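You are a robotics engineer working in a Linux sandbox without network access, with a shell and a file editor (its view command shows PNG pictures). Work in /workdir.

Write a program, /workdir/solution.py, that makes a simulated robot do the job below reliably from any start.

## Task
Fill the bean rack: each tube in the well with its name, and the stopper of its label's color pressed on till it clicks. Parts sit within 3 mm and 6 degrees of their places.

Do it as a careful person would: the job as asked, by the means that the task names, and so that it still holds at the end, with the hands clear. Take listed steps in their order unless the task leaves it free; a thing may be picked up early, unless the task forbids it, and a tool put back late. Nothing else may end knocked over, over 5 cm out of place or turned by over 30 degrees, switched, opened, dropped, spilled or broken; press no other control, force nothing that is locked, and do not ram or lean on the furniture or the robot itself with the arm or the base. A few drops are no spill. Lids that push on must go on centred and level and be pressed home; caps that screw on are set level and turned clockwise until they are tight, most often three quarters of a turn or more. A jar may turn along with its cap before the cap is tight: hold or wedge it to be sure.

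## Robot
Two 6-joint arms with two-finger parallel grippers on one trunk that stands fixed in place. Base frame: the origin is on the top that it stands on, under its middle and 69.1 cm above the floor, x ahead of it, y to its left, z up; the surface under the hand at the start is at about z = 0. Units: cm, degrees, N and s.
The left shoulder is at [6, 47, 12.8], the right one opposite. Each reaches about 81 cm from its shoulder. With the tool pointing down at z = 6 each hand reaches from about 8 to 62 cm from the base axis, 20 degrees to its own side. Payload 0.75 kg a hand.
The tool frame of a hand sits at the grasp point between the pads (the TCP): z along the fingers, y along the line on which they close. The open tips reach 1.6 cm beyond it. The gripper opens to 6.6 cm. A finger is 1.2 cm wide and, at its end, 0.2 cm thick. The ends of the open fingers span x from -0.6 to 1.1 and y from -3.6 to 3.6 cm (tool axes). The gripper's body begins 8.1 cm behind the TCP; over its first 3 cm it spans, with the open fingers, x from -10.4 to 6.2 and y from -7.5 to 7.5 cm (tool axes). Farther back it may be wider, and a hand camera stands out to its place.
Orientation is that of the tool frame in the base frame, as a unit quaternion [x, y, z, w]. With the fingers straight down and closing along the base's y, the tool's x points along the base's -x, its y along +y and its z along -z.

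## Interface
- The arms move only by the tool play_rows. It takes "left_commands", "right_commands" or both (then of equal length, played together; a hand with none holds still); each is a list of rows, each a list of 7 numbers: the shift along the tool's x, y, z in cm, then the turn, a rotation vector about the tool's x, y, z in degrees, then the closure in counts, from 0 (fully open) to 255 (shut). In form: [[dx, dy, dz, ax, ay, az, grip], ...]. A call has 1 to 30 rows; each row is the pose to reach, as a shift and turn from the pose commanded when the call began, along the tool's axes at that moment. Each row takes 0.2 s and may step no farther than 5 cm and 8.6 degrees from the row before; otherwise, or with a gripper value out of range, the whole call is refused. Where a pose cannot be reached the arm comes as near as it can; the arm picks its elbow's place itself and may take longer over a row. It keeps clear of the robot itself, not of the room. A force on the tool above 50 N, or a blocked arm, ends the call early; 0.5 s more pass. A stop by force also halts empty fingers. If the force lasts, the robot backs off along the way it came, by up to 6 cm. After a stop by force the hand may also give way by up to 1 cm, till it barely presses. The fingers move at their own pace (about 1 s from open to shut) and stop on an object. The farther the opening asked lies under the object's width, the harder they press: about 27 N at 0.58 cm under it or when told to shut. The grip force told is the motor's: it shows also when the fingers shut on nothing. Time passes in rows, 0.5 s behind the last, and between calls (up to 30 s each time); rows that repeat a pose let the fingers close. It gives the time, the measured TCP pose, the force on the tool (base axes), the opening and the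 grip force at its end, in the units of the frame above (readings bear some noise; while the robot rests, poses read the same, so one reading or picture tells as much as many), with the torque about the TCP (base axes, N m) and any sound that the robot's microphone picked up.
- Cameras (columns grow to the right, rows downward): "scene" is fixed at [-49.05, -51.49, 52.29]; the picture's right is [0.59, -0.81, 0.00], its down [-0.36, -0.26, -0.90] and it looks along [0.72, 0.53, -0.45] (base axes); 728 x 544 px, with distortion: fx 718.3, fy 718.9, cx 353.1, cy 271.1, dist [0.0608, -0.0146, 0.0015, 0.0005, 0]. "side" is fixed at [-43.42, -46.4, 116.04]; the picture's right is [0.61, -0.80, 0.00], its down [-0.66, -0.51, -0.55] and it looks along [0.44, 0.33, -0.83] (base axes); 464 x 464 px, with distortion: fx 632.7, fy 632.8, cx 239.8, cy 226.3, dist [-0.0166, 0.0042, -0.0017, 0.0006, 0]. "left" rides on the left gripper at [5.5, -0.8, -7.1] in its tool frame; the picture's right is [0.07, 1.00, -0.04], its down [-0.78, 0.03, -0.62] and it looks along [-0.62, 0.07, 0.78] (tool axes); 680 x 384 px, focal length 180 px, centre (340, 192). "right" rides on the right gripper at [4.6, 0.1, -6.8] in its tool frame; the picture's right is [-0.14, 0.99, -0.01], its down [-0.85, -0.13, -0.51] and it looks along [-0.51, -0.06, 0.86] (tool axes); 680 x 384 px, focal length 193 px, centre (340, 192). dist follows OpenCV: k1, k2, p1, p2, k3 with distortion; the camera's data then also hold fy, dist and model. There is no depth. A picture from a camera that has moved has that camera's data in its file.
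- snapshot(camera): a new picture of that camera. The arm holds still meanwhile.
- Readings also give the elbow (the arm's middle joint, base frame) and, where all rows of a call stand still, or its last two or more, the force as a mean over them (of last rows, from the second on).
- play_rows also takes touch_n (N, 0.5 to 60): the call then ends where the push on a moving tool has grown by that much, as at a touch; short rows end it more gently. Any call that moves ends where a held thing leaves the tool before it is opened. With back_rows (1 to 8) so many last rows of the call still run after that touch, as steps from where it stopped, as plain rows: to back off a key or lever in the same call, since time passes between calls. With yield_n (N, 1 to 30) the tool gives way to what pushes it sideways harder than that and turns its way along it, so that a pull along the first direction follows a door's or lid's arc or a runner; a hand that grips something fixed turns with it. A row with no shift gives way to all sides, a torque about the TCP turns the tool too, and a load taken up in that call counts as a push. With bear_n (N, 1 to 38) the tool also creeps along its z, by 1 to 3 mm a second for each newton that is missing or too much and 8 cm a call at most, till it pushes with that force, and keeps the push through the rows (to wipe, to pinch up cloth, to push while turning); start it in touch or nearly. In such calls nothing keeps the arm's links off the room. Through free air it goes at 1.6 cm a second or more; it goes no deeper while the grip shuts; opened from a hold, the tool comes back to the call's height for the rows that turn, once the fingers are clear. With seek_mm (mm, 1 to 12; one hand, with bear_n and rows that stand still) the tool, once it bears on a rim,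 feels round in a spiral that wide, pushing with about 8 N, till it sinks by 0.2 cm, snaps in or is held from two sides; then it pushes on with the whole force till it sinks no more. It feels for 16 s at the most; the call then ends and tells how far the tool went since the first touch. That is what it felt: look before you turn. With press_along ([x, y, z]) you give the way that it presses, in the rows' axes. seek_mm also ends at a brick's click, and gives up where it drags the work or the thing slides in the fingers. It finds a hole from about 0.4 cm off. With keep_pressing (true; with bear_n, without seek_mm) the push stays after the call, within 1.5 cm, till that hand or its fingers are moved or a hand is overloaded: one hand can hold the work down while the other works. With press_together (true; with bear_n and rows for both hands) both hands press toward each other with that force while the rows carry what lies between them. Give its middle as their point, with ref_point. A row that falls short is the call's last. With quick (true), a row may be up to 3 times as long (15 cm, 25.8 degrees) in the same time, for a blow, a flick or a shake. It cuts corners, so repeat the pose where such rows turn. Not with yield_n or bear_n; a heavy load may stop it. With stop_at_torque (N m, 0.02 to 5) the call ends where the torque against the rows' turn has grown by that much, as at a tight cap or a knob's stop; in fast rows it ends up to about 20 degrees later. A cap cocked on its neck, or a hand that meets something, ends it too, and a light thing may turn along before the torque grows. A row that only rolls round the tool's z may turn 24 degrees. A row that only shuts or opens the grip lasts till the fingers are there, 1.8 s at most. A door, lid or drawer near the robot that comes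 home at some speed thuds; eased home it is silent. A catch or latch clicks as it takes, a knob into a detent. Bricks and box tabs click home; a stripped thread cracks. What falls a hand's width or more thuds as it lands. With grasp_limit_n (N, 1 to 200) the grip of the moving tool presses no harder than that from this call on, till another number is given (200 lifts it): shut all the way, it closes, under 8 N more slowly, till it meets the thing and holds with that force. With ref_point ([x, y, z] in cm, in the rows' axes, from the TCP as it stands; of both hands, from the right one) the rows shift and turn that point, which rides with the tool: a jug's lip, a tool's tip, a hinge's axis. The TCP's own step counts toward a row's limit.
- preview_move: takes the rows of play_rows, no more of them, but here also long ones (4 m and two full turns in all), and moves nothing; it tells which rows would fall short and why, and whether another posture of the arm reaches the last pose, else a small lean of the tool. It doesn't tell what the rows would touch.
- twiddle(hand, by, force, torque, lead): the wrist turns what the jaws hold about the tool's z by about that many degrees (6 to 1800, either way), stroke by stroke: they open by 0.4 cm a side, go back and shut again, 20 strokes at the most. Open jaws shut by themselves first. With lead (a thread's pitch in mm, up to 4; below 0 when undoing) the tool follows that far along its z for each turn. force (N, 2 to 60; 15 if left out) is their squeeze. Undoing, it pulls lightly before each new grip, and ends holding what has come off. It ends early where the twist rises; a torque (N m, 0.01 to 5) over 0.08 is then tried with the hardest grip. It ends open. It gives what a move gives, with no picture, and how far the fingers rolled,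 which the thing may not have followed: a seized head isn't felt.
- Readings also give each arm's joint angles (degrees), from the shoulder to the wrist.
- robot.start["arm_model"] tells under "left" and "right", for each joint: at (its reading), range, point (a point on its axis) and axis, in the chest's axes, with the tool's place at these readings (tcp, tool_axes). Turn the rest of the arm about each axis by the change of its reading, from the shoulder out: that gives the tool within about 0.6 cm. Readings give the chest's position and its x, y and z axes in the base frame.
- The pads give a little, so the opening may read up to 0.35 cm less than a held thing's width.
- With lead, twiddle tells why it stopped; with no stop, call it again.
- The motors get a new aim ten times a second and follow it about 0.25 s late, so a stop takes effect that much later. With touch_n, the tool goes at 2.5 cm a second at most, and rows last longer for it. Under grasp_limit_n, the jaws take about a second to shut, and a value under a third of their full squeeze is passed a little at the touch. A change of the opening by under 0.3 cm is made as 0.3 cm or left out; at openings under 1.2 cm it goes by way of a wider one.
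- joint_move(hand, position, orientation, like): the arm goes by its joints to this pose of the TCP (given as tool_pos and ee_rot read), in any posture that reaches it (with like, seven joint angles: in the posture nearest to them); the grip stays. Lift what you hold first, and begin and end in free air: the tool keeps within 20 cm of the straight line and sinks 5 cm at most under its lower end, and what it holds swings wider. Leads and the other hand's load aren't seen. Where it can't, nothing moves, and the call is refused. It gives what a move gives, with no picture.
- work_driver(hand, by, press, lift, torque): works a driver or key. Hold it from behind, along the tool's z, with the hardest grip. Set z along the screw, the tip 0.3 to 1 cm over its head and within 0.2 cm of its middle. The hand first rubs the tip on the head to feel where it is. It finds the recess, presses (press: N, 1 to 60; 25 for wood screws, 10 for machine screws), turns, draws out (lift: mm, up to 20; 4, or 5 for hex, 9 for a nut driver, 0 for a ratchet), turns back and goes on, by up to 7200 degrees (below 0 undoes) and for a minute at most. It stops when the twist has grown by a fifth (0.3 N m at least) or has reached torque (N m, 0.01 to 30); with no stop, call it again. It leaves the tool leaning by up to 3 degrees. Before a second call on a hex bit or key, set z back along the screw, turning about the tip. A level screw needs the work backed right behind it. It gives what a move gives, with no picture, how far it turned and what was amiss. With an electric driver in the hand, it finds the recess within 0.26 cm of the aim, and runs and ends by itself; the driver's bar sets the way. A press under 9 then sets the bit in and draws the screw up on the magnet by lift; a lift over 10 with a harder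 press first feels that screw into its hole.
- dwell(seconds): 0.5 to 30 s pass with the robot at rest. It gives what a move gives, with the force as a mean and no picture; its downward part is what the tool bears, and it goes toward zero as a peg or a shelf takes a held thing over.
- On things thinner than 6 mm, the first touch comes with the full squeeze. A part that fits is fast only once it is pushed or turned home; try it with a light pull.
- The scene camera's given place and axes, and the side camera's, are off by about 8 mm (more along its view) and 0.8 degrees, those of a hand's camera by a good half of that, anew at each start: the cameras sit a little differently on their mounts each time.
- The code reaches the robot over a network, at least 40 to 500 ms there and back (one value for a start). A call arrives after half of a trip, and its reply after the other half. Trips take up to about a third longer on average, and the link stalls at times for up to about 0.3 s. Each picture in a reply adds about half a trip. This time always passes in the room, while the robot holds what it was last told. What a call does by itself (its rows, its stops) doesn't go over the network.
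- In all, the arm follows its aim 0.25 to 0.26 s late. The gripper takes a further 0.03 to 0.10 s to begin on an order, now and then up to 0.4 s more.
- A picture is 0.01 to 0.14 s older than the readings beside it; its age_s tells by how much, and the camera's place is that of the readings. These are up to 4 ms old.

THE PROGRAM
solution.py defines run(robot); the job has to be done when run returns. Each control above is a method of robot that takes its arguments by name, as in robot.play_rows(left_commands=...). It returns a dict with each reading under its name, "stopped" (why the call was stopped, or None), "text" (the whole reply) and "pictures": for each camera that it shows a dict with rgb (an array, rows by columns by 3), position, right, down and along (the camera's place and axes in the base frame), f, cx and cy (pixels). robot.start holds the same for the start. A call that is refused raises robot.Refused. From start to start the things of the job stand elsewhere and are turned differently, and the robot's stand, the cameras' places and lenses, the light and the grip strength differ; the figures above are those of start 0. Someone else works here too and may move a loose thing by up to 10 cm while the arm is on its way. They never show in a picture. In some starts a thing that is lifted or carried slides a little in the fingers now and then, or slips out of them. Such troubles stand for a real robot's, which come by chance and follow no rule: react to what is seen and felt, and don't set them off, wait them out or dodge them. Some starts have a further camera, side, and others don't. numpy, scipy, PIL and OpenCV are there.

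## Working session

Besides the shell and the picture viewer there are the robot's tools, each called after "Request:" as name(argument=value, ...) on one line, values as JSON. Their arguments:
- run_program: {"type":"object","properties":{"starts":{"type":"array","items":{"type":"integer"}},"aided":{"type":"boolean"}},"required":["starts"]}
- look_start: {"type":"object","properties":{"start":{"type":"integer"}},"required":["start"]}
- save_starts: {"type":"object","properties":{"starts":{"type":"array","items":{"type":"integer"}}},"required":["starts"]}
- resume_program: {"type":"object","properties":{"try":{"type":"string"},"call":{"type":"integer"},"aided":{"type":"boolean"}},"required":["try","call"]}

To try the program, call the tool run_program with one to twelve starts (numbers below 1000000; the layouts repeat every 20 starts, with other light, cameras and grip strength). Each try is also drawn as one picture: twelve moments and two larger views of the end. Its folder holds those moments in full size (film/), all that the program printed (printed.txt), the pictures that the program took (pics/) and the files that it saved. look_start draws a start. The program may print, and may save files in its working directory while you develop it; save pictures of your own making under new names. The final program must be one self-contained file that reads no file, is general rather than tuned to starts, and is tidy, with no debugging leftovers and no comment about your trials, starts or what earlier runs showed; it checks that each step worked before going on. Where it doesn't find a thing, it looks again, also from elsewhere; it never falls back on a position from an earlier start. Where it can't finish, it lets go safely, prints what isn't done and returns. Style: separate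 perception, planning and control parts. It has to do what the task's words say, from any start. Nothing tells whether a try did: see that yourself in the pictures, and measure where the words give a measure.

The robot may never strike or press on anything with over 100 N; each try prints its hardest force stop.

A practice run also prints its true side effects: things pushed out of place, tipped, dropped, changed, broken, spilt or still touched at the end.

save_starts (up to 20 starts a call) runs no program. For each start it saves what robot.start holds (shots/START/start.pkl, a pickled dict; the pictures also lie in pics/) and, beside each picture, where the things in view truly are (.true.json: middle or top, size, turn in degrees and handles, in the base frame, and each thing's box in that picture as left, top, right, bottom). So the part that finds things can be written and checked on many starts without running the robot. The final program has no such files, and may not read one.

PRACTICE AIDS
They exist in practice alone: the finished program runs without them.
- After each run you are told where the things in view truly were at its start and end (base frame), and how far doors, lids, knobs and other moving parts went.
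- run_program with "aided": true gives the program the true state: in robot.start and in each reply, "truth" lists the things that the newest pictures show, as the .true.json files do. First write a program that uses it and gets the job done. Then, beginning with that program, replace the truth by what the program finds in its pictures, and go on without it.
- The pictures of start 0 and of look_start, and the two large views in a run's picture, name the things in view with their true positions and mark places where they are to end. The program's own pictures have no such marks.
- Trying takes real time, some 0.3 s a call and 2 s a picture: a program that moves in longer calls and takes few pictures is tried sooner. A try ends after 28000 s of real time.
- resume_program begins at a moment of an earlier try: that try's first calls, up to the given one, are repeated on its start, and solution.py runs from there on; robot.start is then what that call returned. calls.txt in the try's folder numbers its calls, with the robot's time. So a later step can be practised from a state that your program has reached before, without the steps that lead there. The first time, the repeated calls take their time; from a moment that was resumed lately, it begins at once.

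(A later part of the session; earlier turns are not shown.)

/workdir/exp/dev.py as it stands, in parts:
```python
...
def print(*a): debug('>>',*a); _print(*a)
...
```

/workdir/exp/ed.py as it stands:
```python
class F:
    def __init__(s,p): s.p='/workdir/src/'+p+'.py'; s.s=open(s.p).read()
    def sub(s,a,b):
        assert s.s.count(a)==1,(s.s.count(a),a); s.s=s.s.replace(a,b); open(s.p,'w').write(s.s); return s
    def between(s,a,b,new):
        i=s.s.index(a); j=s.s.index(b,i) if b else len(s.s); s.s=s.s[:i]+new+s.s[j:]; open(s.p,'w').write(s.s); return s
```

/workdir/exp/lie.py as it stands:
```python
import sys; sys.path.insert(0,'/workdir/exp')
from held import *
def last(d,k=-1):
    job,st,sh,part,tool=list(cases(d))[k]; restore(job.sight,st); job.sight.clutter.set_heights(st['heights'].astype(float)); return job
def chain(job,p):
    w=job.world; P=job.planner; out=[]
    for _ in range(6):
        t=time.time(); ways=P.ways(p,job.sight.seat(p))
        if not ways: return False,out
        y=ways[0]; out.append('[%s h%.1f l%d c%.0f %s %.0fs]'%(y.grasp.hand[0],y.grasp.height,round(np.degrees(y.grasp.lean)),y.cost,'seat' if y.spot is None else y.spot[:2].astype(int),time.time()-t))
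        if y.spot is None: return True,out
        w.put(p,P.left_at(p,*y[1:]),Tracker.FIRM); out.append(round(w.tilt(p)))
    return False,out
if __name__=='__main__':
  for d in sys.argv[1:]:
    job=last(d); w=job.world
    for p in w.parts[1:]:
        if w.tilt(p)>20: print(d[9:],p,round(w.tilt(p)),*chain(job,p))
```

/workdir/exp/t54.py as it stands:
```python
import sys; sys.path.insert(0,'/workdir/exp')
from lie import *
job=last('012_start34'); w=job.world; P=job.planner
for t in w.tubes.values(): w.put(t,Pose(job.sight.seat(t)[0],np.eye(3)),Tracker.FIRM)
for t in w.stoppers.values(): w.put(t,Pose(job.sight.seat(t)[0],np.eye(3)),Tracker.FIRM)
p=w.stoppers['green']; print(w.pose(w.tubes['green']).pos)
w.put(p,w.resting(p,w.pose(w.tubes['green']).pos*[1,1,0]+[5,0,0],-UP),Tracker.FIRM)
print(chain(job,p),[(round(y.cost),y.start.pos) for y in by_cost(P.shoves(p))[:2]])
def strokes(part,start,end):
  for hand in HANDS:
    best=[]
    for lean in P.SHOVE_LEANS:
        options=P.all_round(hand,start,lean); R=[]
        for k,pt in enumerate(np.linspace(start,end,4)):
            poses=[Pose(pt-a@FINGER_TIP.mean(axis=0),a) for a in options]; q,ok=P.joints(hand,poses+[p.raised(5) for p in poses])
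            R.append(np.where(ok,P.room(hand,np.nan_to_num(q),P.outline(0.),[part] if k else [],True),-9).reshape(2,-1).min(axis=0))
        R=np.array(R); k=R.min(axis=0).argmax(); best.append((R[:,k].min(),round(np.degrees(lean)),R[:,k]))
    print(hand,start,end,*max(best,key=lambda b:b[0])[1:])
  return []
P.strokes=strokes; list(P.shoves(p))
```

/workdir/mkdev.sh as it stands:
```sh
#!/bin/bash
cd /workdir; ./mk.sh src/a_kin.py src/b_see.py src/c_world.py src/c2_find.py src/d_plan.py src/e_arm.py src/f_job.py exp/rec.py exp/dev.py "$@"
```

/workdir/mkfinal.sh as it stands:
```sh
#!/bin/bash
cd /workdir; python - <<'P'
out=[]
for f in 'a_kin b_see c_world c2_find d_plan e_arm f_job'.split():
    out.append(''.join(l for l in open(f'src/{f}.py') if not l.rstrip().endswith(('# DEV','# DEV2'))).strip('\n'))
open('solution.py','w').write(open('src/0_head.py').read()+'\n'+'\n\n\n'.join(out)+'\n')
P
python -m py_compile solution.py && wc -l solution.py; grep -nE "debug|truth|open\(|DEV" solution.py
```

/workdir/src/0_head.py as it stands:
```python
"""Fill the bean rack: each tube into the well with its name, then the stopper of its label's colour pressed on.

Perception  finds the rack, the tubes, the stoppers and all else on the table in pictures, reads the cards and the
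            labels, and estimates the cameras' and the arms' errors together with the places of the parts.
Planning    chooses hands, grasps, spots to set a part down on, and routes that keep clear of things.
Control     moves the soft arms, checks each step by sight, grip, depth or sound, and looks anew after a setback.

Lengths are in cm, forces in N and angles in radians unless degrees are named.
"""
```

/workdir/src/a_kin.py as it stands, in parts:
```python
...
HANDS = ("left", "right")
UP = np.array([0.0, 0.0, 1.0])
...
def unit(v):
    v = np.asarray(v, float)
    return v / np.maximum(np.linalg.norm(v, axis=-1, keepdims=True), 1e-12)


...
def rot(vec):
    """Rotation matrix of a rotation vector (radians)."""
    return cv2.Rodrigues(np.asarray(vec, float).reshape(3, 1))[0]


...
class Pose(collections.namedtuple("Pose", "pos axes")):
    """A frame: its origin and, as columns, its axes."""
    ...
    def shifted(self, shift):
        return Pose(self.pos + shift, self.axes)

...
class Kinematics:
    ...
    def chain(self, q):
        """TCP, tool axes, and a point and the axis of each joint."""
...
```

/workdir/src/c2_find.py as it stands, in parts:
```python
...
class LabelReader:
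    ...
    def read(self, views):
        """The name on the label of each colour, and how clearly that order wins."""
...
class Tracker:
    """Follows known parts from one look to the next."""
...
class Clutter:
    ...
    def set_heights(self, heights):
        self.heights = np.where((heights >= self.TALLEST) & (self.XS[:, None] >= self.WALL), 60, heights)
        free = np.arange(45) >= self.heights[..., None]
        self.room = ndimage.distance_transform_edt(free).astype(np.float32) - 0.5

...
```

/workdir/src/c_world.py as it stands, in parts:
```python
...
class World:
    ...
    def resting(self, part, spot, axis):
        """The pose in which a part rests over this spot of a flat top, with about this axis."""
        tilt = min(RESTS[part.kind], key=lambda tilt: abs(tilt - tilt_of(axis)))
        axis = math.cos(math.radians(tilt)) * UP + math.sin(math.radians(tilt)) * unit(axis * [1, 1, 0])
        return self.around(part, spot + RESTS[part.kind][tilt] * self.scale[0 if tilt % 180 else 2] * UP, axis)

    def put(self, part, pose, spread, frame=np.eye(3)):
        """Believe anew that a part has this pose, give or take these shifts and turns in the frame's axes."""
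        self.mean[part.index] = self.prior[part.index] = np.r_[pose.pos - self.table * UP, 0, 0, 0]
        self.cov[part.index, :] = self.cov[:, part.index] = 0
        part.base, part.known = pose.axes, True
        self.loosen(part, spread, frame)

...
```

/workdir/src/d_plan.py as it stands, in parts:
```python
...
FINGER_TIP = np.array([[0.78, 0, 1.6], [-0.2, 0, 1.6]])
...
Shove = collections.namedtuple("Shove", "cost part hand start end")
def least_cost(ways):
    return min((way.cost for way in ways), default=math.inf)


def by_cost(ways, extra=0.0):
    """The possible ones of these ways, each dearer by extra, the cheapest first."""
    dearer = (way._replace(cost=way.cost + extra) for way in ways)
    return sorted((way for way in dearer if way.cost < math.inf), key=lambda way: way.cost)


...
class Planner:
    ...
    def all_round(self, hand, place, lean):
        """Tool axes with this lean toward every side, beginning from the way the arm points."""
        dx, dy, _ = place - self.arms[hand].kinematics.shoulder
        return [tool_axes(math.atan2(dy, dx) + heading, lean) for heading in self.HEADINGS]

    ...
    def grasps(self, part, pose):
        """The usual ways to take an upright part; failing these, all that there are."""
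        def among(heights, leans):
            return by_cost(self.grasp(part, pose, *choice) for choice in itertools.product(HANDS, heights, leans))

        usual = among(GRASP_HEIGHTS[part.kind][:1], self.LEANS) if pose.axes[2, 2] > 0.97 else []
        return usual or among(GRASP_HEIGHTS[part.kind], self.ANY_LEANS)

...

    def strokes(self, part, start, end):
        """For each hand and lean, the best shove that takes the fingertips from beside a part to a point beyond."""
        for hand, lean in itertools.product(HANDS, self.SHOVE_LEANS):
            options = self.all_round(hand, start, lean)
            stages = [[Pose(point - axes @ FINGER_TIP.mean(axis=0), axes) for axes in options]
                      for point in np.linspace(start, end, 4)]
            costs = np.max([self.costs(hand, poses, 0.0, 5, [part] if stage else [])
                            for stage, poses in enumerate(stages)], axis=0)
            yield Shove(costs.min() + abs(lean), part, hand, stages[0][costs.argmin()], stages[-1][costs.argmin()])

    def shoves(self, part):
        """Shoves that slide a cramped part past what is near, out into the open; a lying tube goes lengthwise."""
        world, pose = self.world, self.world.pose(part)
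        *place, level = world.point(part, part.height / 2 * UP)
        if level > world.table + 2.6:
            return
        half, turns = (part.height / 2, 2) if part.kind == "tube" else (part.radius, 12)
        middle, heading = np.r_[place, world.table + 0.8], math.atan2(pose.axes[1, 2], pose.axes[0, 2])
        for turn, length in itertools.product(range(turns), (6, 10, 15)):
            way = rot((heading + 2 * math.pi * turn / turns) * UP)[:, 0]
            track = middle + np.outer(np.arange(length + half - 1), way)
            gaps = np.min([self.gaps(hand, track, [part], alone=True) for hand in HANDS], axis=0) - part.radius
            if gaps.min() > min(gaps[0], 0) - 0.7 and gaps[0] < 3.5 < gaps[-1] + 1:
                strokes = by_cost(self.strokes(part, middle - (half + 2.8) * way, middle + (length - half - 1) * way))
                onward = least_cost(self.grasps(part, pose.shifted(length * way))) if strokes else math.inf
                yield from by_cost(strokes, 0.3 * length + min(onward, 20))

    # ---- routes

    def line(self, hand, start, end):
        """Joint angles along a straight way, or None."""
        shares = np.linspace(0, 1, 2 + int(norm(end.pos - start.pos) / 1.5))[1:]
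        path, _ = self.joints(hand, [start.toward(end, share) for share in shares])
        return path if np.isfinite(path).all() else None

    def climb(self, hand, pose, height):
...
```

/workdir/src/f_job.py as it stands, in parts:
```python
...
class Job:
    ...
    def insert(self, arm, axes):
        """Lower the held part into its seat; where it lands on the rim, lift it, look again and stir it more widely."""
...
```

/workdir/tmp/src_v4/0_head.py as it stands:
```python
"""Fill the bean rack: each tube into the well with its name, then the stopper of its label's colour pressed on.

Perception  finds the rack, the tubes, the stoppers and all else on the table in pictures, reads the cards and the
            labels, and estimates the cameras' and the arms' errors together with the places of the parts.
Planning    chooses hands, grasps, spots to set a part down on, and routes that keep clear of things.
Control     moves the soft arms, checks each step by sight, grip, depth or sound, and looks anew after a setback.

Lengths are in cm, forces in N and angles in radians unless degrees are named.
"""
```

```bash
cd /workdir && export OPENBLAS_NUM_THREADS=1; python - <<'E'
import sys; sys.path.insert(0,'exp')
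from ed import F
f=F('d_plan')
f.between('''    def strokes(self''','''    # ---- routes''','''    def strokes(self, part, start, end):
        """Shoves with the fingertips going from one point to another or, where that is too tight, just beside."""
        across, strokes = unit(np.cross(UP, end - start)), []
        for aside in (0, 0.9, -0.9):
            for hand, lean in () if strokes else itertools.product(HANDS, self.SHOVE_LEANS):
                options = self.all_round(hand, start, lean)
                stages = [[Pose(point - axes @ FINGER_TIP.mean(axis=0), axes) for axes in options]
                          for point in np.linspace(start, end, 4) + aside * across]
                costs = np.max([self.costs(hand, poses, 0.0, 5, [part] if stage else [])
                                for stage, poses in enumerate(stages)], axis=0)
                best = costs.argmin()
                strokes += by_cost([Shove(costs[best], part, hand, stages[0][best], stages[-1][best])],
                                   abs(lean) + 5 * abs(aside))
        return strokes

    def shoves(self, part):
        """Shoves that slide a low part past what is near, into the open or into reach; a tube goes lengthwise."""
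        world, pose = self.world, self.world.pose(part)
        *place, level = world.point(part, part.height / 2 * UP)
        if level > world.table + 2.6 or pose.axes[2, 2] > 0.97 and self.grasps(part, pose):
            return
        half, turns = (part.height / 2, 2) if part.kind == "tube" else (part.radius, 12)
        middle, heading = np.r_[place, world.table + 0.8], math.atan2(pose.axes[1, 2], pose.axes[0, 2])
        for turn, length in itertools.product(range(turns), (6, 10, 15)):
            way = rot((heading + 2 * math.pi * turn / turns) * UP)[:, 0]
            track = middle + np.outer(np.arange(length + half - 1), way)
            gaps = np.min([self.gaps(hand, track, [part], alone=True) for hand in HANDS], axis=0) - part.radius
            if gaps.min() > min(gaps[0], 0) - 0.7 and gaps[-1] > 2.5:
                onward = least_cost(self.grasps(part, pose.shifted(length * way)))
                if onward < math.inf or gaps[0] < 2.5:
                    strokes = self.strokes(part, middle - (half + 2.8) * way, middle + (length - half - 1) * way)
                    yield from by_cost(strokes, 0.3 * length + min(onward, 20))

''')
s=open('exp/t54.py').read()
s=s[:s.index("print(chain")]+'''def go():
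    t=time.time(); print(chain(job,p),[(round(y.cost),y.hand,y.start.pos,y.end.pos,y.start.axes[:,2]) for y in by_cost(P.shoves(p))[:2]],time.time()-t)
go()
job.sight.clutter.set_heights(job.sight.clutter.heights*(job.sight.clutter.XS[:,None]>72))
for spot in ([59,-.5,0],[62,5,0],[65,-10,0]):
    w.put(p,w.resting(p,np.array(spot),unit([-.24,-.97,0])),Tracker.FIRM); go()
p=w.tubes['green']; w.stoppers['green'].known=False
for spot,ax in (([60,-.5,0],[0,1,0]),([62,5,0],[1,1,0]),([62,-10,0],[1,0,0]),([68,-15,0],[0,1,0])):
    w.put(p,w.resting(p,np.array(spot),unit(ax)),Tracker.FIRM); go()
'''
open('exp/t54.py','w').write(s)
E
./mkdev.sh; timeout 400 python exp/t54.py; ./mkfinal.sh
```

```text
2401 solution.py
[ 30.13 -10.79  -0.25]
(False, []) [] 8.411637783050537
(True, ['[r h1.6 l40 c11 [16  4] 0s]', 0, '[r h1.6 l0 c0 seat 0s]']) [] 0.406996488571167
(False, []) [] 0.022401809692382812
(True, ['[r h1.6 l40 c13 [16  4] 0s]', 0, '[r h1.6 l0 c0 seat 0s]']) [] 0.396747350692749
(False, []) [(10, 'right', array([59.56, -8.96,  1.22]), array([59.56,  2.84,  1.22]), array([ 0.32,  0.72, -0.62])), (11, 'right', array([59.39, -8.42,  1.45]), array([59.39, -0.62,  1.45]), array([ 0.5 ,  0.36, -0.79]))] 1.0418825149536133
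(True, ['[r h2.5 l140 c23 [ 16 -16] 2s]', 90, '[r h6.7 l52 c11 [16  4] 0s]', 0, '[r h6.7 l0 c0 seat 0s]']) [] 2.57690691947937
(True, ['[r h4.6 l128 c23 [16 -4] 1s]', 90, '[r h6.7 l62 c12 [16  4] 0s]', 0, '[r h6.7 l0 c0 seat 0s]']) [] 1.2582533359527588
(False, []) [] 0.3646252155303955
2335 solution.py
```

```bash
cd /workdir && ls && cat mkfinal.sh && ./mkfinal.sh && wc -l solution.py && awk 'length>120' solution.py | wc -l && grep -n "DEV\|open(\|pickle" solution.py | head; python -c "import ast;ast.parse(open('solution.py').read())"
```

```text
__pycache__
exp
lib0.py
mk.sh
mkdev.sh
mkfinal.sh
pics
runs
shots
solution.py
src
start0
tmp
#!/bin/bash
cd /workdir; python - <<'P'
out=[]
for f in 'a_kin b_see c_world c2_find d_plan e_arm f_job'.split():
    out.append(''.join(l for l in open(f'src/{f}.py') if not l.rstrip().endswith(('# DEV','# DEV2'))).strip('\n'))
open('solution.py','w').write(open('src/0_head.py').read()+'\n'+'\n\n\n'.join(out)+'\n')
P
python -m py_compile solution.py && wc -l solution.py; grep -nE "debug|truth|open\(|DEV" solution.py
2335 solution.py
```

Request:
run_program(starts=[110,111,112,113,114,115,116,117,118,119])

```text
start 110: the program ran to its end; ended at 493 s after 294 calls; force stops 0; side effects: none; picture: runs/022_start110/film.png
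truly, at the start (base frame, cm): java bean tube middle [27.1, -14.3, 4.1], turned 127.0 degrees; kenya bean tube middle [9.3, -33.7, 4.1], turned 7.0 degrees; peru bean tube middle [36.9, 21.2, 4.1], turned 83.0 degrees; decaf bean tube middle [25.6, 24.7, 4.1], turned -39.0 degrees; blue stopper middle [17.6, 23.3, 0.7], turned -113.0 degrees; red stopper middle [11.3, -24.1, 0.7], turned -123.0 degrees; green stopper middle [8.6, 32.1, 0.7], turned -86.0 degrees; yellow stopper middle [3.4, -12.4, 0.7], turned 130.0 degrees; dish soap middle [36.7, -31.2, 11.5], turned -159.0 degrees; white pail middle [53.0, 33.5, 7.8], turned -177.0 degrees; drip nozzle middle [16.5, -67.2, -1.8], turned 57.0 degrees; valve block middle [16.5, -67.2, -3.6], turned -123.0 degrees; scrap tray middle [35.1, 54.3, 0.6], turned -77.0 degrees; bean rack middle [25.9, 5.4, 1.1], turned -96.0 degrees; white drip cone middle [18.5, -75.1, -4.0], turned 84.0 degrees; coffee tin middle [42.6, 0.4, 4.8], turned 25.0 degrees
truly, at the end (base frame, cm): java bean tube middle [28.4, 14.4, 4.7], turned -158.0 degrees; kenya bean tube middle [27.7, 8.4, 4.7], turned -139.0 degrees; peru bean tube middle [26.9, 2.1, 4.7], turned 44.0 degrees; decaf bean tube middle [26.4, -4.0, 4.7], turned -59.0 degrees; blue stopper middle [28.4, 14.4, 9.8], turned -149.0 degrees; red stopper middle [27.7, 8.4, 9.8], turned -176.0 degrees; green stopper middle [26.9, 2.1, 9.8], turned -133.0 degrees; yellow stopper middle [26.4, -4.0, 9.8], turned -94.0 degrees; dish soap middle [36.7, -31.2, 11.5], turned -159.0 degrees; scrap tray middle [35.1, 54.3, 0.6], turned -77.0 degrees; white pail middle [53.0, 33.5, 7.8], turned -177.0 degrees; cracked seal middle [41.9, 64.8, 0.5], turned 116.0 degrees; red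 seal middle [25.1, 69.4, 0.5], turned 81.0 degrees; drip nozzle middle [16.5, -67.2, -1.8], turned 57.0 degrees; valve block middle [16.5, -67.2, -3.6], turned -123.0 degrees
The bean rack is filled.

start 111: the program ran to its end; ended at 472 s after 286 calls; force stops 0; side effects: none; picture: runs/022_start111/film.png
truly, at the start (base frame, cm): decaf bean tube middle [45.0, -3.2, 4.1], turned -124.0 degrees; java bean tube middle [29.7, -18.8, 4.1], turned -7.0 degrees; peru bean tube middle [38.1, 22.4, 4.1], turned 171.0 degrees; kenya bean tube middle [41.3, 7.2, 4.1], turned 42.0 degrees; yellow stopper middle [38.6, -18.1, 0.9], turned 150.0 degrees; blue stopper middle [40.4, 27.2, 0.9], turned -175.0 degrees; green stopper middle [12.4, 10.2, 0.9], turned 82.0 degrees; red stopper middle [14.9, -15.0, 0.9], turned -25.0 degrees; bean rack middle [31.8, 4.7, 1.3], turned -86.0 degrees; scrap tray middle [35.8, 44.5, 0.8], turned -77.0 degrees; white pail middle [44.9, -37.9, 7.2], turned 31.0 degrees; coffee tin middle [61.4, -7.8, 4.5], turned -140.0 degrees; cracked seal middle [32.0, 57.5, 0.7], turned 94.0 degrees; red seal middle [25.1, 56.3, 0.7], turned 107.0 degrees
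truly, at the end (base frame, cm): decaf bean tube middle [32.4, 13.1, 4.7], turned -168.0 degrees; java bean tube middle [32.9, 7.6, 4.7], turned -8.0 degrees; peru bean tube middle [33.3, 2.1, 4.7], turned 166.0 degrees; kenya bean tube middle [33.7, -3.4, 4.7], turned 13.0 degrees; yellow stopper middle [32.4, 13.1, 9.5], turned -79.0 degrees; blue stopper middle [32.9, 7.6, 9.5], turned 129.0 degrees; green stopper middle [33.3, 2.1, 9.5], turned 59.0 degrees; red stopper middle [33.7, -3.4, 9.5], turned -12.0 degrees; white pail middle [44.9, -37.9, 7.2], turned 31.0 degrees; scrap tray middle [35.8, 44.5, 0.8], turned -77.0 degrees; drip nozzle middle [31.6, -61.9, 4.1], turned 54.0 degrees; red seal middle [25.1, 56.3, 0.7], turned 107.0 degrees; cracked seal middle [32.0, 57.5, 0.7], turned 94.0 degrees; valve block middle [31.6, -61.9, 2.6], turned -126.0 degrees; white drip cone middle [37.2, -71.2, 2.4], turned 102.0 degrees
The bean rack is filled.

start 112: the program ran to its end; ended at 496 s after 286 calls; force stops 0; side effects: none; picture: runs/022_start112/film.png
truly, at the start (base frame, cm): kenya bean tube middle [30.0, 22.8, 3.6], turned -108.0 degrees; peru bean tube middle [17.1, -21.7, 3.6], turned 28.0 degrees; java bean tube middle [22.6, 1.0, 3.6], turned -103.0 degrees; decaf bean tube middle [15.4, -1.2, 3.6], turned -11.0 degrees; red stopper middle [44.5, -6.4, 0.4], turned -152.0 degrees; green stopper middle [17.3, 8.4, 0.4], turned -156.0 degrees; blue stopper middle [46.1, -31.2, 0.4], turned 104.0 degrees; yellow stopper middle [42.9, -15.9, 0.4], turned -20.0 degrees; bean rack middle [33.2, -1.6, 0.8], turned -93.0 degrees; scrap tray middle [28.2, 34.5, 0.2], turned -102.0 degrees; dish soap middle [62.0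, 3.8, 10.0], turned 119.0 degrees; white pail middle [63.3, -22.2, 6.7], turned -110.0 degrees; cracked seal middle [40.0, 45.6, 0.0], turned 98.0 degrees
truly, at the end (base frame, cm): kenya bean tube middle [35.0, 6.9, 4.3], turned -147.0 degrees; peru bean tube middle [34.7, 1.2, 4.3], turned 52.0 degrees; java bean tube middle [34.5, -4.5, 4.3], turned -74.0 degrees; decaf bean tube middle [34.2, -10.1, 4.3], turned -6.0 degrees; red stopper middle [35.0, 6.9, 9.2], turned 163.0 degrees; green stopper middle [34.7, 1.2, 9.2], turned -170.0 degrees; blue stopper middle [34.5, -4.5, 9.2], turned 78.0 degrees; yellow stopper middle [34.2, -10.1, 9.2], turned -8.0 degrees; scrap tray middle [28.2, 34.5, 0.2], turned -102.0 degrees; cracked seal middle [40.0, 45.6, 0.0], turned 98.0 degrees; red seal middle [25.7, 55.6, 0.0], turned 119.0 degrees; drip nozzle middle [39.3, -67.3, 7.2], turned 48.0 degrees; valve block middle [39.3, -67.3, 5.5], turned -132.0 degrees; ball lever middle [38.4, 71.6, 3.4], turned -29.0 degrees; white drip cone middle [44.9, -73.1, 5.3], turned 89.0 degrees; pin block middle [38.4, 71.6, 0.5], turned -29.0 degrees
The bean rack is filled.

start 113: the program ran to its end; ended at 438 s after 290 calls; force stops 0; side effects: none; picture: runs/022_start113/film.png
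truly, at the start (base frame, cm): kenya bean tube middle [38.5, 15.5, 3.6], turned 151.0 degrees; peru bean tube middle [46.0, 10.2, 3.6], turned 152.0 degrees; decaf bean tube middle [51.1, -7.8, 3.6], turned 166.0 degrees; java bean tube middle [12.4, -23.6, 3.6], turned -57.0 degrees; red stopper middle [18.8, -13.0, 0.6], turned 20.0 degrees; green stopper middle [44.1, -21.6, 0.6], turned -16.0 degrees; yellow stopper middle [25.5, -7.9, 0.6], turned 76.0 degrees; blue stopper middle [27.5, 11.0, 0.6], turned -108.0 degrees; bean rack middle [37.9, -6.5, 0.9], turned -112.0 degrees; scrap tray middle [37.9, 29.7, 0.4], turned -52.0 degrees; coffee tin middle [62.6, 4.0, 4.1], turned 117.0 degrees; red seal middle [31.5, 40.2, 0.3], turned 72.0 degrees
truly, at the end (base frame, cm): kenya bean tube middle [42.5, 1.0, 4.2], turned 129.0 degrees; peru bean tube middle [40.3, -4.3, 4.2], turned 126.0 degrees; decaf bean tube middle [38.2, -9.7, 4.2], turned -173.0 degrees; java bean tube middle [36.0, -15.1, 4.2], turned -85.0 degrees; red stopper middle [42.5, 1.0, 8.7], turned 17.0 degrees; green stopper middle [40.3, -4.3, 8.7], turned 76.0 degrees; yellow stopper middle [38.2, -9.7, 8.7], turned 77.0 degrees; blue stopper middle [36.0, -15.1, 8.7], turned -116.0 degrees; red seal middle [31.5, 40.2, 0.3], turned 72.0 degrees; scrap tray middle [37.9, 29.7, 0.4], turned -52.0 degrees; drip nozzle middle [31.6, -68.5, 5.9], turned 86.0 degrees; valve block middle [31.6, -68.5, 4.2], turned -94.0 degrees; cracked seal middle [51.3, 42.7, 0.3], turned 101.0 degrees; narrow board middle [23.8, -76.4, 3.5], turned -85.0 degrees
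The bean rack is filled.

start 114: the program ran to its end; ended at 465 s after 292 calls; force stops 0; side effects: none; picture: runs/022_start114/film.png
truly, at the start (base frame, cm): decaf bean tube middle [37.9, 8.4, 3.5], turned 104.0 degrees; kenya bean tube middle [40.0, 26.4, 3.5], turned -130.0 degrees; java bean tube middle [21.1, 27.7, 3.5], turned -34.0 degrees; peru bean tube middle [37.3, -33.1, 3.5], turned 176.0 degrees; yellow stopper middle [14.8, 8.1, 0.4], turned -137.0 degrees; red stopper middle [31.6, 16.5, 0.4], turned -76.0 degrees; blue stopper middle [12.7, -4.2, 0.4], turned 147.0 degrees; green stopper middle [39.2, -7.7, 0.4], turned -80.0 degrees; bean rack middle [29.1, -2.0, 0.8], turned -90.0 degrees; white pail middle [19.6, -26.0, 6.7], turned -9.0 degrees; scrap tray middle [27.1, 39.5, 0.3], turned -155.0 degrees; cracked seal middle [38.9, 45.7, 0.0], turned 38.0 degrees; red seal middle [32.6, 48.7, 0.0], turned 74.0 degrees; tap leaflet middle [56.2, 58.3, 11.6], turned -86.0 degrees
truly, at the end (base frame, cm): decaf bean tube middle [30.4, 6.6, 4.1], turned 51.0 degrees; kenya bean tube middle [30.5, 0.8, 4.1], turned 168.0 degrees; java bean tube middle [30.4, -4.9, 4.1], turned -31.0 degrees; peru bean tube middle [30.5, -10.6, 4.1], turned -107.0 degrees; yellow stopper middle [30.4, 6.6, 8.7], turned -148.0 degrees; red stopper middle [30.5, 0.8, 8.7], turned 121.0 degrees; blue stopper middle [30.4, -4.9, 8.7], turned -160.0 degrees; green stopper middle [30.5, -10.6, 8.7], turned 91.0 degrees; white pail middle [19.6, -26.0, 6.7], turned -9.0 degrees; scrap tray middle [27.1, 39.5, 0.3], turned -155.0 degrees; red seal middle [32.6, 48.7, 0.0], turned 74.0 degrees; cracked seal middle [38.9, 45.7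, 0.0], turned 38.0 degrees; drip nozzle middle [21.1, -65.2, -0.2], turned 89.0 degrees; tap leaflet middle [56.2, 58.3, 11.6], turned -86.0 degrees; valve block middle [21.1, -65.2, -1.8], turned -91.0 degrees; ball lever middle [38.2, 72.6, 3.9], turned -72.0 degrees
The bean rack is filled.

start 115: the program ran to its end; ended at 517 s after 295 calls; force stops 0; side effects: none; picture: runs/022_start115/film.png
truly, at the start (base frame, cm): kenya bean tube middle [14.2, -13.3, 3.6], turned 60.0 degrees; java bean tube middle [37.8, 11.2, 3.6], turned 16.0 degrees; peru bean tube middle [13.7, 1.0, 3.6], turned 124.0 degrees; decaf bean tube middle [30.5, 16.1, 3.6], turned 179.0 degrees; red stopper middle [37.5, -12.6, 0.6], turned -61.0 degrees; blue stopper middle [33.1, 2.4, 0.6], turned 168.0 degrees; green stopper middle [19.0, 17.8, 0.6], turned -121.0 degrees; yellow stopper middle [37.7, -36.2, 0.6], turned 33.0 degrees; coffee tin middle [23.8, -32.9, 4.3], turned 123.0 degrees; bean rack middle [25.1, -11.5, 1.0], turned -89.0 degrees; steel pitcher middle [53.1, 25.8, 6.0], turned 75.0 degrees; scrap tray middle [30.9, 35.9, 0.5], turned -59.0 degrees; coffee tin middle [46.1, -47.2, 4.3], turned 134.0 degrees
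truly, at the end (base frame, cm): kenya bean tube middle [26.3, -3.2, 4.2], turned 49.0 degrees; java bean tube middle [26.4, -8.8, 4.2], turned -20.0 degrees; peru bean tube middle [26.5, -14.2, 4.2], turned 115.0 degrees; decaf bean tube middle [26.5, -19.6, 4.2], turned -62.0 degrees; red stopper middle [26.3, -3.2, 8.7], turned 2.0 degrees; blue stopper middle [26.4, -8.8, 8.7], turned -173.0 degrees; green stopper middle [26.5, -14.2, 8.7], turned -127.0 degrees; yellow stopper middle [26.5, -19.6, 8.7], turned 127.0 degrees; coffee tin middle [23.8, -32.9, 4.3], turned 123.0 degrees; cracked seal middle [26.0, 45.3, 0.3], turned 53.0 degrees; scrap tray middle [30.9, 35.9, 0.5], turned -59.0 degrees; red seal middle [17.9, 46.9, 0.3], turned 142.0 degrees; coffee tin middle [46.1, -47.2, 4.3], turned 134.0 degrees; tap leaflet middle [51.8, 59.4, 12.9], turned -91.0 degrees; ball lever middle [30.0, 70.2, 3.9], turned -107.0 degrees; steel pitcher middle [53.1, 25.8, 6.0], turned 75.0 degrees
The bean rack is filled.

start 116: the program ran to its end; ended at 477 s after 288 calls; force stops 0; side effects: none; picture: runs/022_start116/film.png
truly, at the start (base frame, cm): decaf bean tube middle [11.1, 12.7, 3.8], turned 6.0 degrees; java bean tube middle [36.8, -11.4, 3.8], turned 117.0 degrees; peru bean tube middle [31.8, 20.2, 3.8], turned 146.0 degrees; kenya bean tube middle [41.6, -2.2, 3.8], turned -45.0 degrees; yellow stopper middle [42.3, -19.5, 0.6], turned 6.0 degrees; blue stopper middle [34.2, 3.2, 0.6], turned -165.0 degrees; green stopper middle [12.0, -0.3, 0.6], turned 79.0 degrees; red stopper middle [17.5, -24.4, 0.6], turned 103.0 degrees; bean rack middle [25.9, -1.4, 1.0], turned -85.0 degrees; dish soap middle [49.3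, 28.9, 10.1], turned 130.0 degrees; scrap tray middle [27.4, 39.0, 0.5], turned -142.0 degrees; cracked seal middle [33.7, 46.5, 0.4], turned 49.0 degrees; red seal middle [24.3, 47.4, 0.4], turned 114.0 degrees
truly, at the end (base frame, cm): decaf bean tube middle [26.5, 7.2, 4.4], turned 9.0 degrees; java bean tube middle [27.0, 1.5, 4.4], turned 149.0 degrees; peru bean tube middle [27.5, -4.1, 4.4], turned 108.0 degrees; kenya bean tube middle [28.0, -9.7, 4.4], turned -39.0 degrees; yellow stopper middle [26.5, 7.2, 9.2], turned 54.0 degrees; blue stopper middle [27.0, 1.5, 9.2], turned -83.0 degrees; green stopper middle [27.5, -4.1, 9.2], turned 165.0 degrees; red stopper middle [28.0, -9.7, 9.2], turned 130.0 degrees; scrap tray middle [27.4, 39.0, 0.5], turned -142.0 degrees; red seal middle [24.3, 47.4, 0.4], turned 114.0 degrees; cracked seal middle [33.7, 46.5, 0.4], turned 49.0 degrees; dish soap middle [49.3, 28.9, 10.1], turned 130.0 degrees; tap leaflet middle [48.0, 62.5, 11.5], turned -82.0 degrees; drip nozzle middle [19.1, -64.2, 1.3], turned 87.0 degrees; valve block middle [19.1, -64.2, -0.4], turned -93.0 degrees; white drip cone middle [30.1, -66.0, -0.8], turned 112.0 degrees
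The bean rack is filled.

start 117: the program ran to its end; ended at 462 s after 304 calls; force stops 0; side effects: none; picture: runs/022_start117/film.png
truly, at the start (base frame, cm): peru bean tube middle [13.1, -12.6, 3.6], turned -75.0 degrees; decaf bean tube middle [23.0, -32.5, 3.6], turned -57.0 degrees; java bean tube middle [23.4, 22.5, 3.6], turned 92.0 degrees; kenya bean tube middle [41.6, 12.3, 3.6], turned 113.0 degrees; green stopper middle [15.1, 0.2, 0.8], turned -8.0 degrees; yellow stopper middle [37.1, 15.1, 0.8], turned -57.0 degrees; blue stopper middle [20.5, -21.3, 0.8], turned 177.0 degrees; red stopper middle [45.2, 2.9, 0.8], turned 60.0 degrees; bean rack middle [27.6, -2.2, 1.2], turned -87.0 degrees; white pail middle [45.8, -23.6, 7.0], turned -72.0 degrees; coffee tin middle [58.5, 17.1, 4.4], turned 117.0 degrees; scrap tray middle [35.4, 33.8, 0.8], turned -58.0 degrees
truly, at the end (base frame, cm): peru bean tube middle [28.5, 6.5, 4.2], turned -73.0 degrees; decaf bean tube middle [28.8, 0.8, 4.2], turned -2.0 degrees; java bean tube middle [29.0, -5.0, 4.2], turned 80.0 degrees; kenya bean tube middle [29.4, -10.7, 4.2], turned 88.0 degrees; green stopper middle [28.5, 6.5, 8.4], turned -21.0 degrees; yellow stopper middle [28.8, 0.8, 8.4], turned -121.0 degrees; blue stopper middle [29.0, -5.0, 8.4], turned 163.0 degrees; red stopper middle [29.4, -10.7, 8.4], turned 95.0 degrees; red seal middle [22.9, 50.2, 0.6], turned 108.0 degrees; scrap tray middle [35.4, 33.8, 0.8], turned -58.0 degrees; cracked seal middle [37.4, 50.8, 0.6], turned 136.0 degrees; white pail middle [45.8, -23.6, 7.0], turned -72.0 degrees; tap leaflet middle [52.9, 57.4, 11.7], turned -98.0 degrees; drip nozzle middle [18.0, -70.0,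 1.7], turned 98.0 degrees; ball lever middle [34.1, 73.2, 4.1], turned -75.0 degrees; valve block middle [18.0, -70.0, 0.0], turned -82.0 degrees
The bean rack is filled.

start 118: the program ran to its end; ended at 499 s after 289 calls; force stops 0; side effects: none; picture: runs/022_start118/film.png
truly, at the start (base frame, cm): java bean tube middle [14.9, -17.8, 4.5], turned 50.0 degrees; decaf bean tube middle [51.7, -27.0, 4.5], turned 156.0 degrees; peru bean tube middle [27.0, 13.8, 4.5], turned -36.0 degrees; kenya bean tube middle [13.0, -6.4, 4.5], turned 67.0 degrees; blue stopper middle [38.7, 22.4, 1.1], turned -156.0 degrees; yellow stopper middle [21.6, -2.9, 1.1], turned -9.0 degrees; green stopper middle [30.2, -32.1, 1.1], turned 119.0 degrees; red stopper middle [49.3, 9.0, 1.1], turned -36.0 degrees; bean rack middle [32.3, -7.9, 1.6], turned -93.0 degrees; steel pitcher middle [26.8, 28.9, 7.1], turned -177.0 degrees
truly, at the end (base frame, cm): java bean tube middle [34.3, 1.1, 5.1], turned 35.0 degrees; decaf bean tube middle [34.0, -4.9, 5.1], turned -139.0 degrees; peru bean tube middle [33.6, -11.0, 5.1], turned -25.0 degrees; kenya bean tube middle [33.1, -17.1, 5.1], turned 67.0 degrees; blue stopper middle [34.3, 1.1, 10.2], turned -57.0 degrees; yellow stopper middle [34.0, -4.9, 10.2], turned -98.0 degrees; green stopper middle [33.6, -11.0, 10.2], turned -176.0 degrees; red stopper middle [33.1, -17.1, 10.2], turned -33.0 degrees; steel pitcher middle [26.8, 28.9, 7.1], turned -177.0 degrees; scrap tray middle [34.7, 47.9, 1.0], turned -31.0 degrees; red seal middle [23.8, 52.3, 0.8], turned 58.0 degrees; cracked seal middle [34.6, 61.0, 0.8], turned 139.0 degrees; drip nozzle middle [28.0, -77.6, 7.1], turned 138.0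 degrees; valve block middle [28.0, -77.6, 5.2], turned -42.0 degrees
The bean rack is filled.

start 119: the program ran to its end; ended at 630 s after 329 calls; force stops 0; side effects: none; picture: runs/022_start119/film.png
truly, at the start (base frame, cm): decaf bean tube middle [36.0, -23.6, 3.3], turned 141.0 degrees; kenya bean tube middle [30.3, 17.4, 3.3], turned 34.0 degrees; peru bean tube middle [8.6, -24.5, 3.3], turned 39.0 degrees; java bean tube middle [38.6, 1.8, 3.3], turned -138.0 degrees; yellow stopper middle [34.5, -35.0, 0.4], turned 61.0 degrees; red stopper middle [20.6, -8.1, 0.4], turned 153.0 degrees; green stopper middle [12.2, -15.3, 0.4], turned 105.0 degrees; blue stopper middle [24.1, 28.6, 0.4], turned 70.0 degrees; tap leaflet middle [52.0, 61.1, 11.7], turned -89.0 degrees; cracked seal middle [38.4, 56.3, 0.1], turned 148.0 degrees; red seal middle [30.3, 53.3, 0.1], turned 112.0 degrees; scrap tray middle [26.3, 42.1, 0.3], turned -65.0 degrees; ball lever middle [35.0, 76.7, 3.9], turned -90.0 degrees; drip nozzle middle [24.3, -63.1, -1.8], turned 84.0 degrees; pin block middle [35.0, 76.7, 0.8], turned -90.0 degrees; valve block middle [24.3, -63.1, -3.4], turned -96.0 degrees
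truly, at the end (base frame, cm): decaf bean tube middle [30.1, 6.8, 3.8], turned 167.0 degrees; kenya bean tube middle [30.1, 1.2, 3.8], turned -5.0 degrees; peru bean tube middle [30.1, -4.2, 3.8], turned 46.0 degrees; java bean tube middle [30.0, -9.8, 3.8], turned -123.0 degrees; yellow stopper middle [30.1, 6.8, 8.1], turned 120.0 degrees; red stopper middle [30.1, 1.2, 8.1], turned -129.0 degrees; green stopper middle [30.1, -4.2, 8.1], turned 133.0 degrees; blue stopper middle [30.0, -9.8, 8.1], turned -20.0 degrees; scrap tray middle [26.3, 42.1, 0.3], turned -65.0 degrees; red seal middle [30.3, 53.3, 0.1], turned 112.0 degrees; cracked seal middle [38.4, 56.3, 0.1], turned 148.0 degrees; drip nozzle middle [24.3, -63.1, -1.8], turned 84.0 degrees; tap leaflet middle [52.0, 61.1, 11.7], turned -89.0 degrees; valve block middle [24.3, -63.1, -3.4], turned -96.0 degrees
The bean rack is filled.
```

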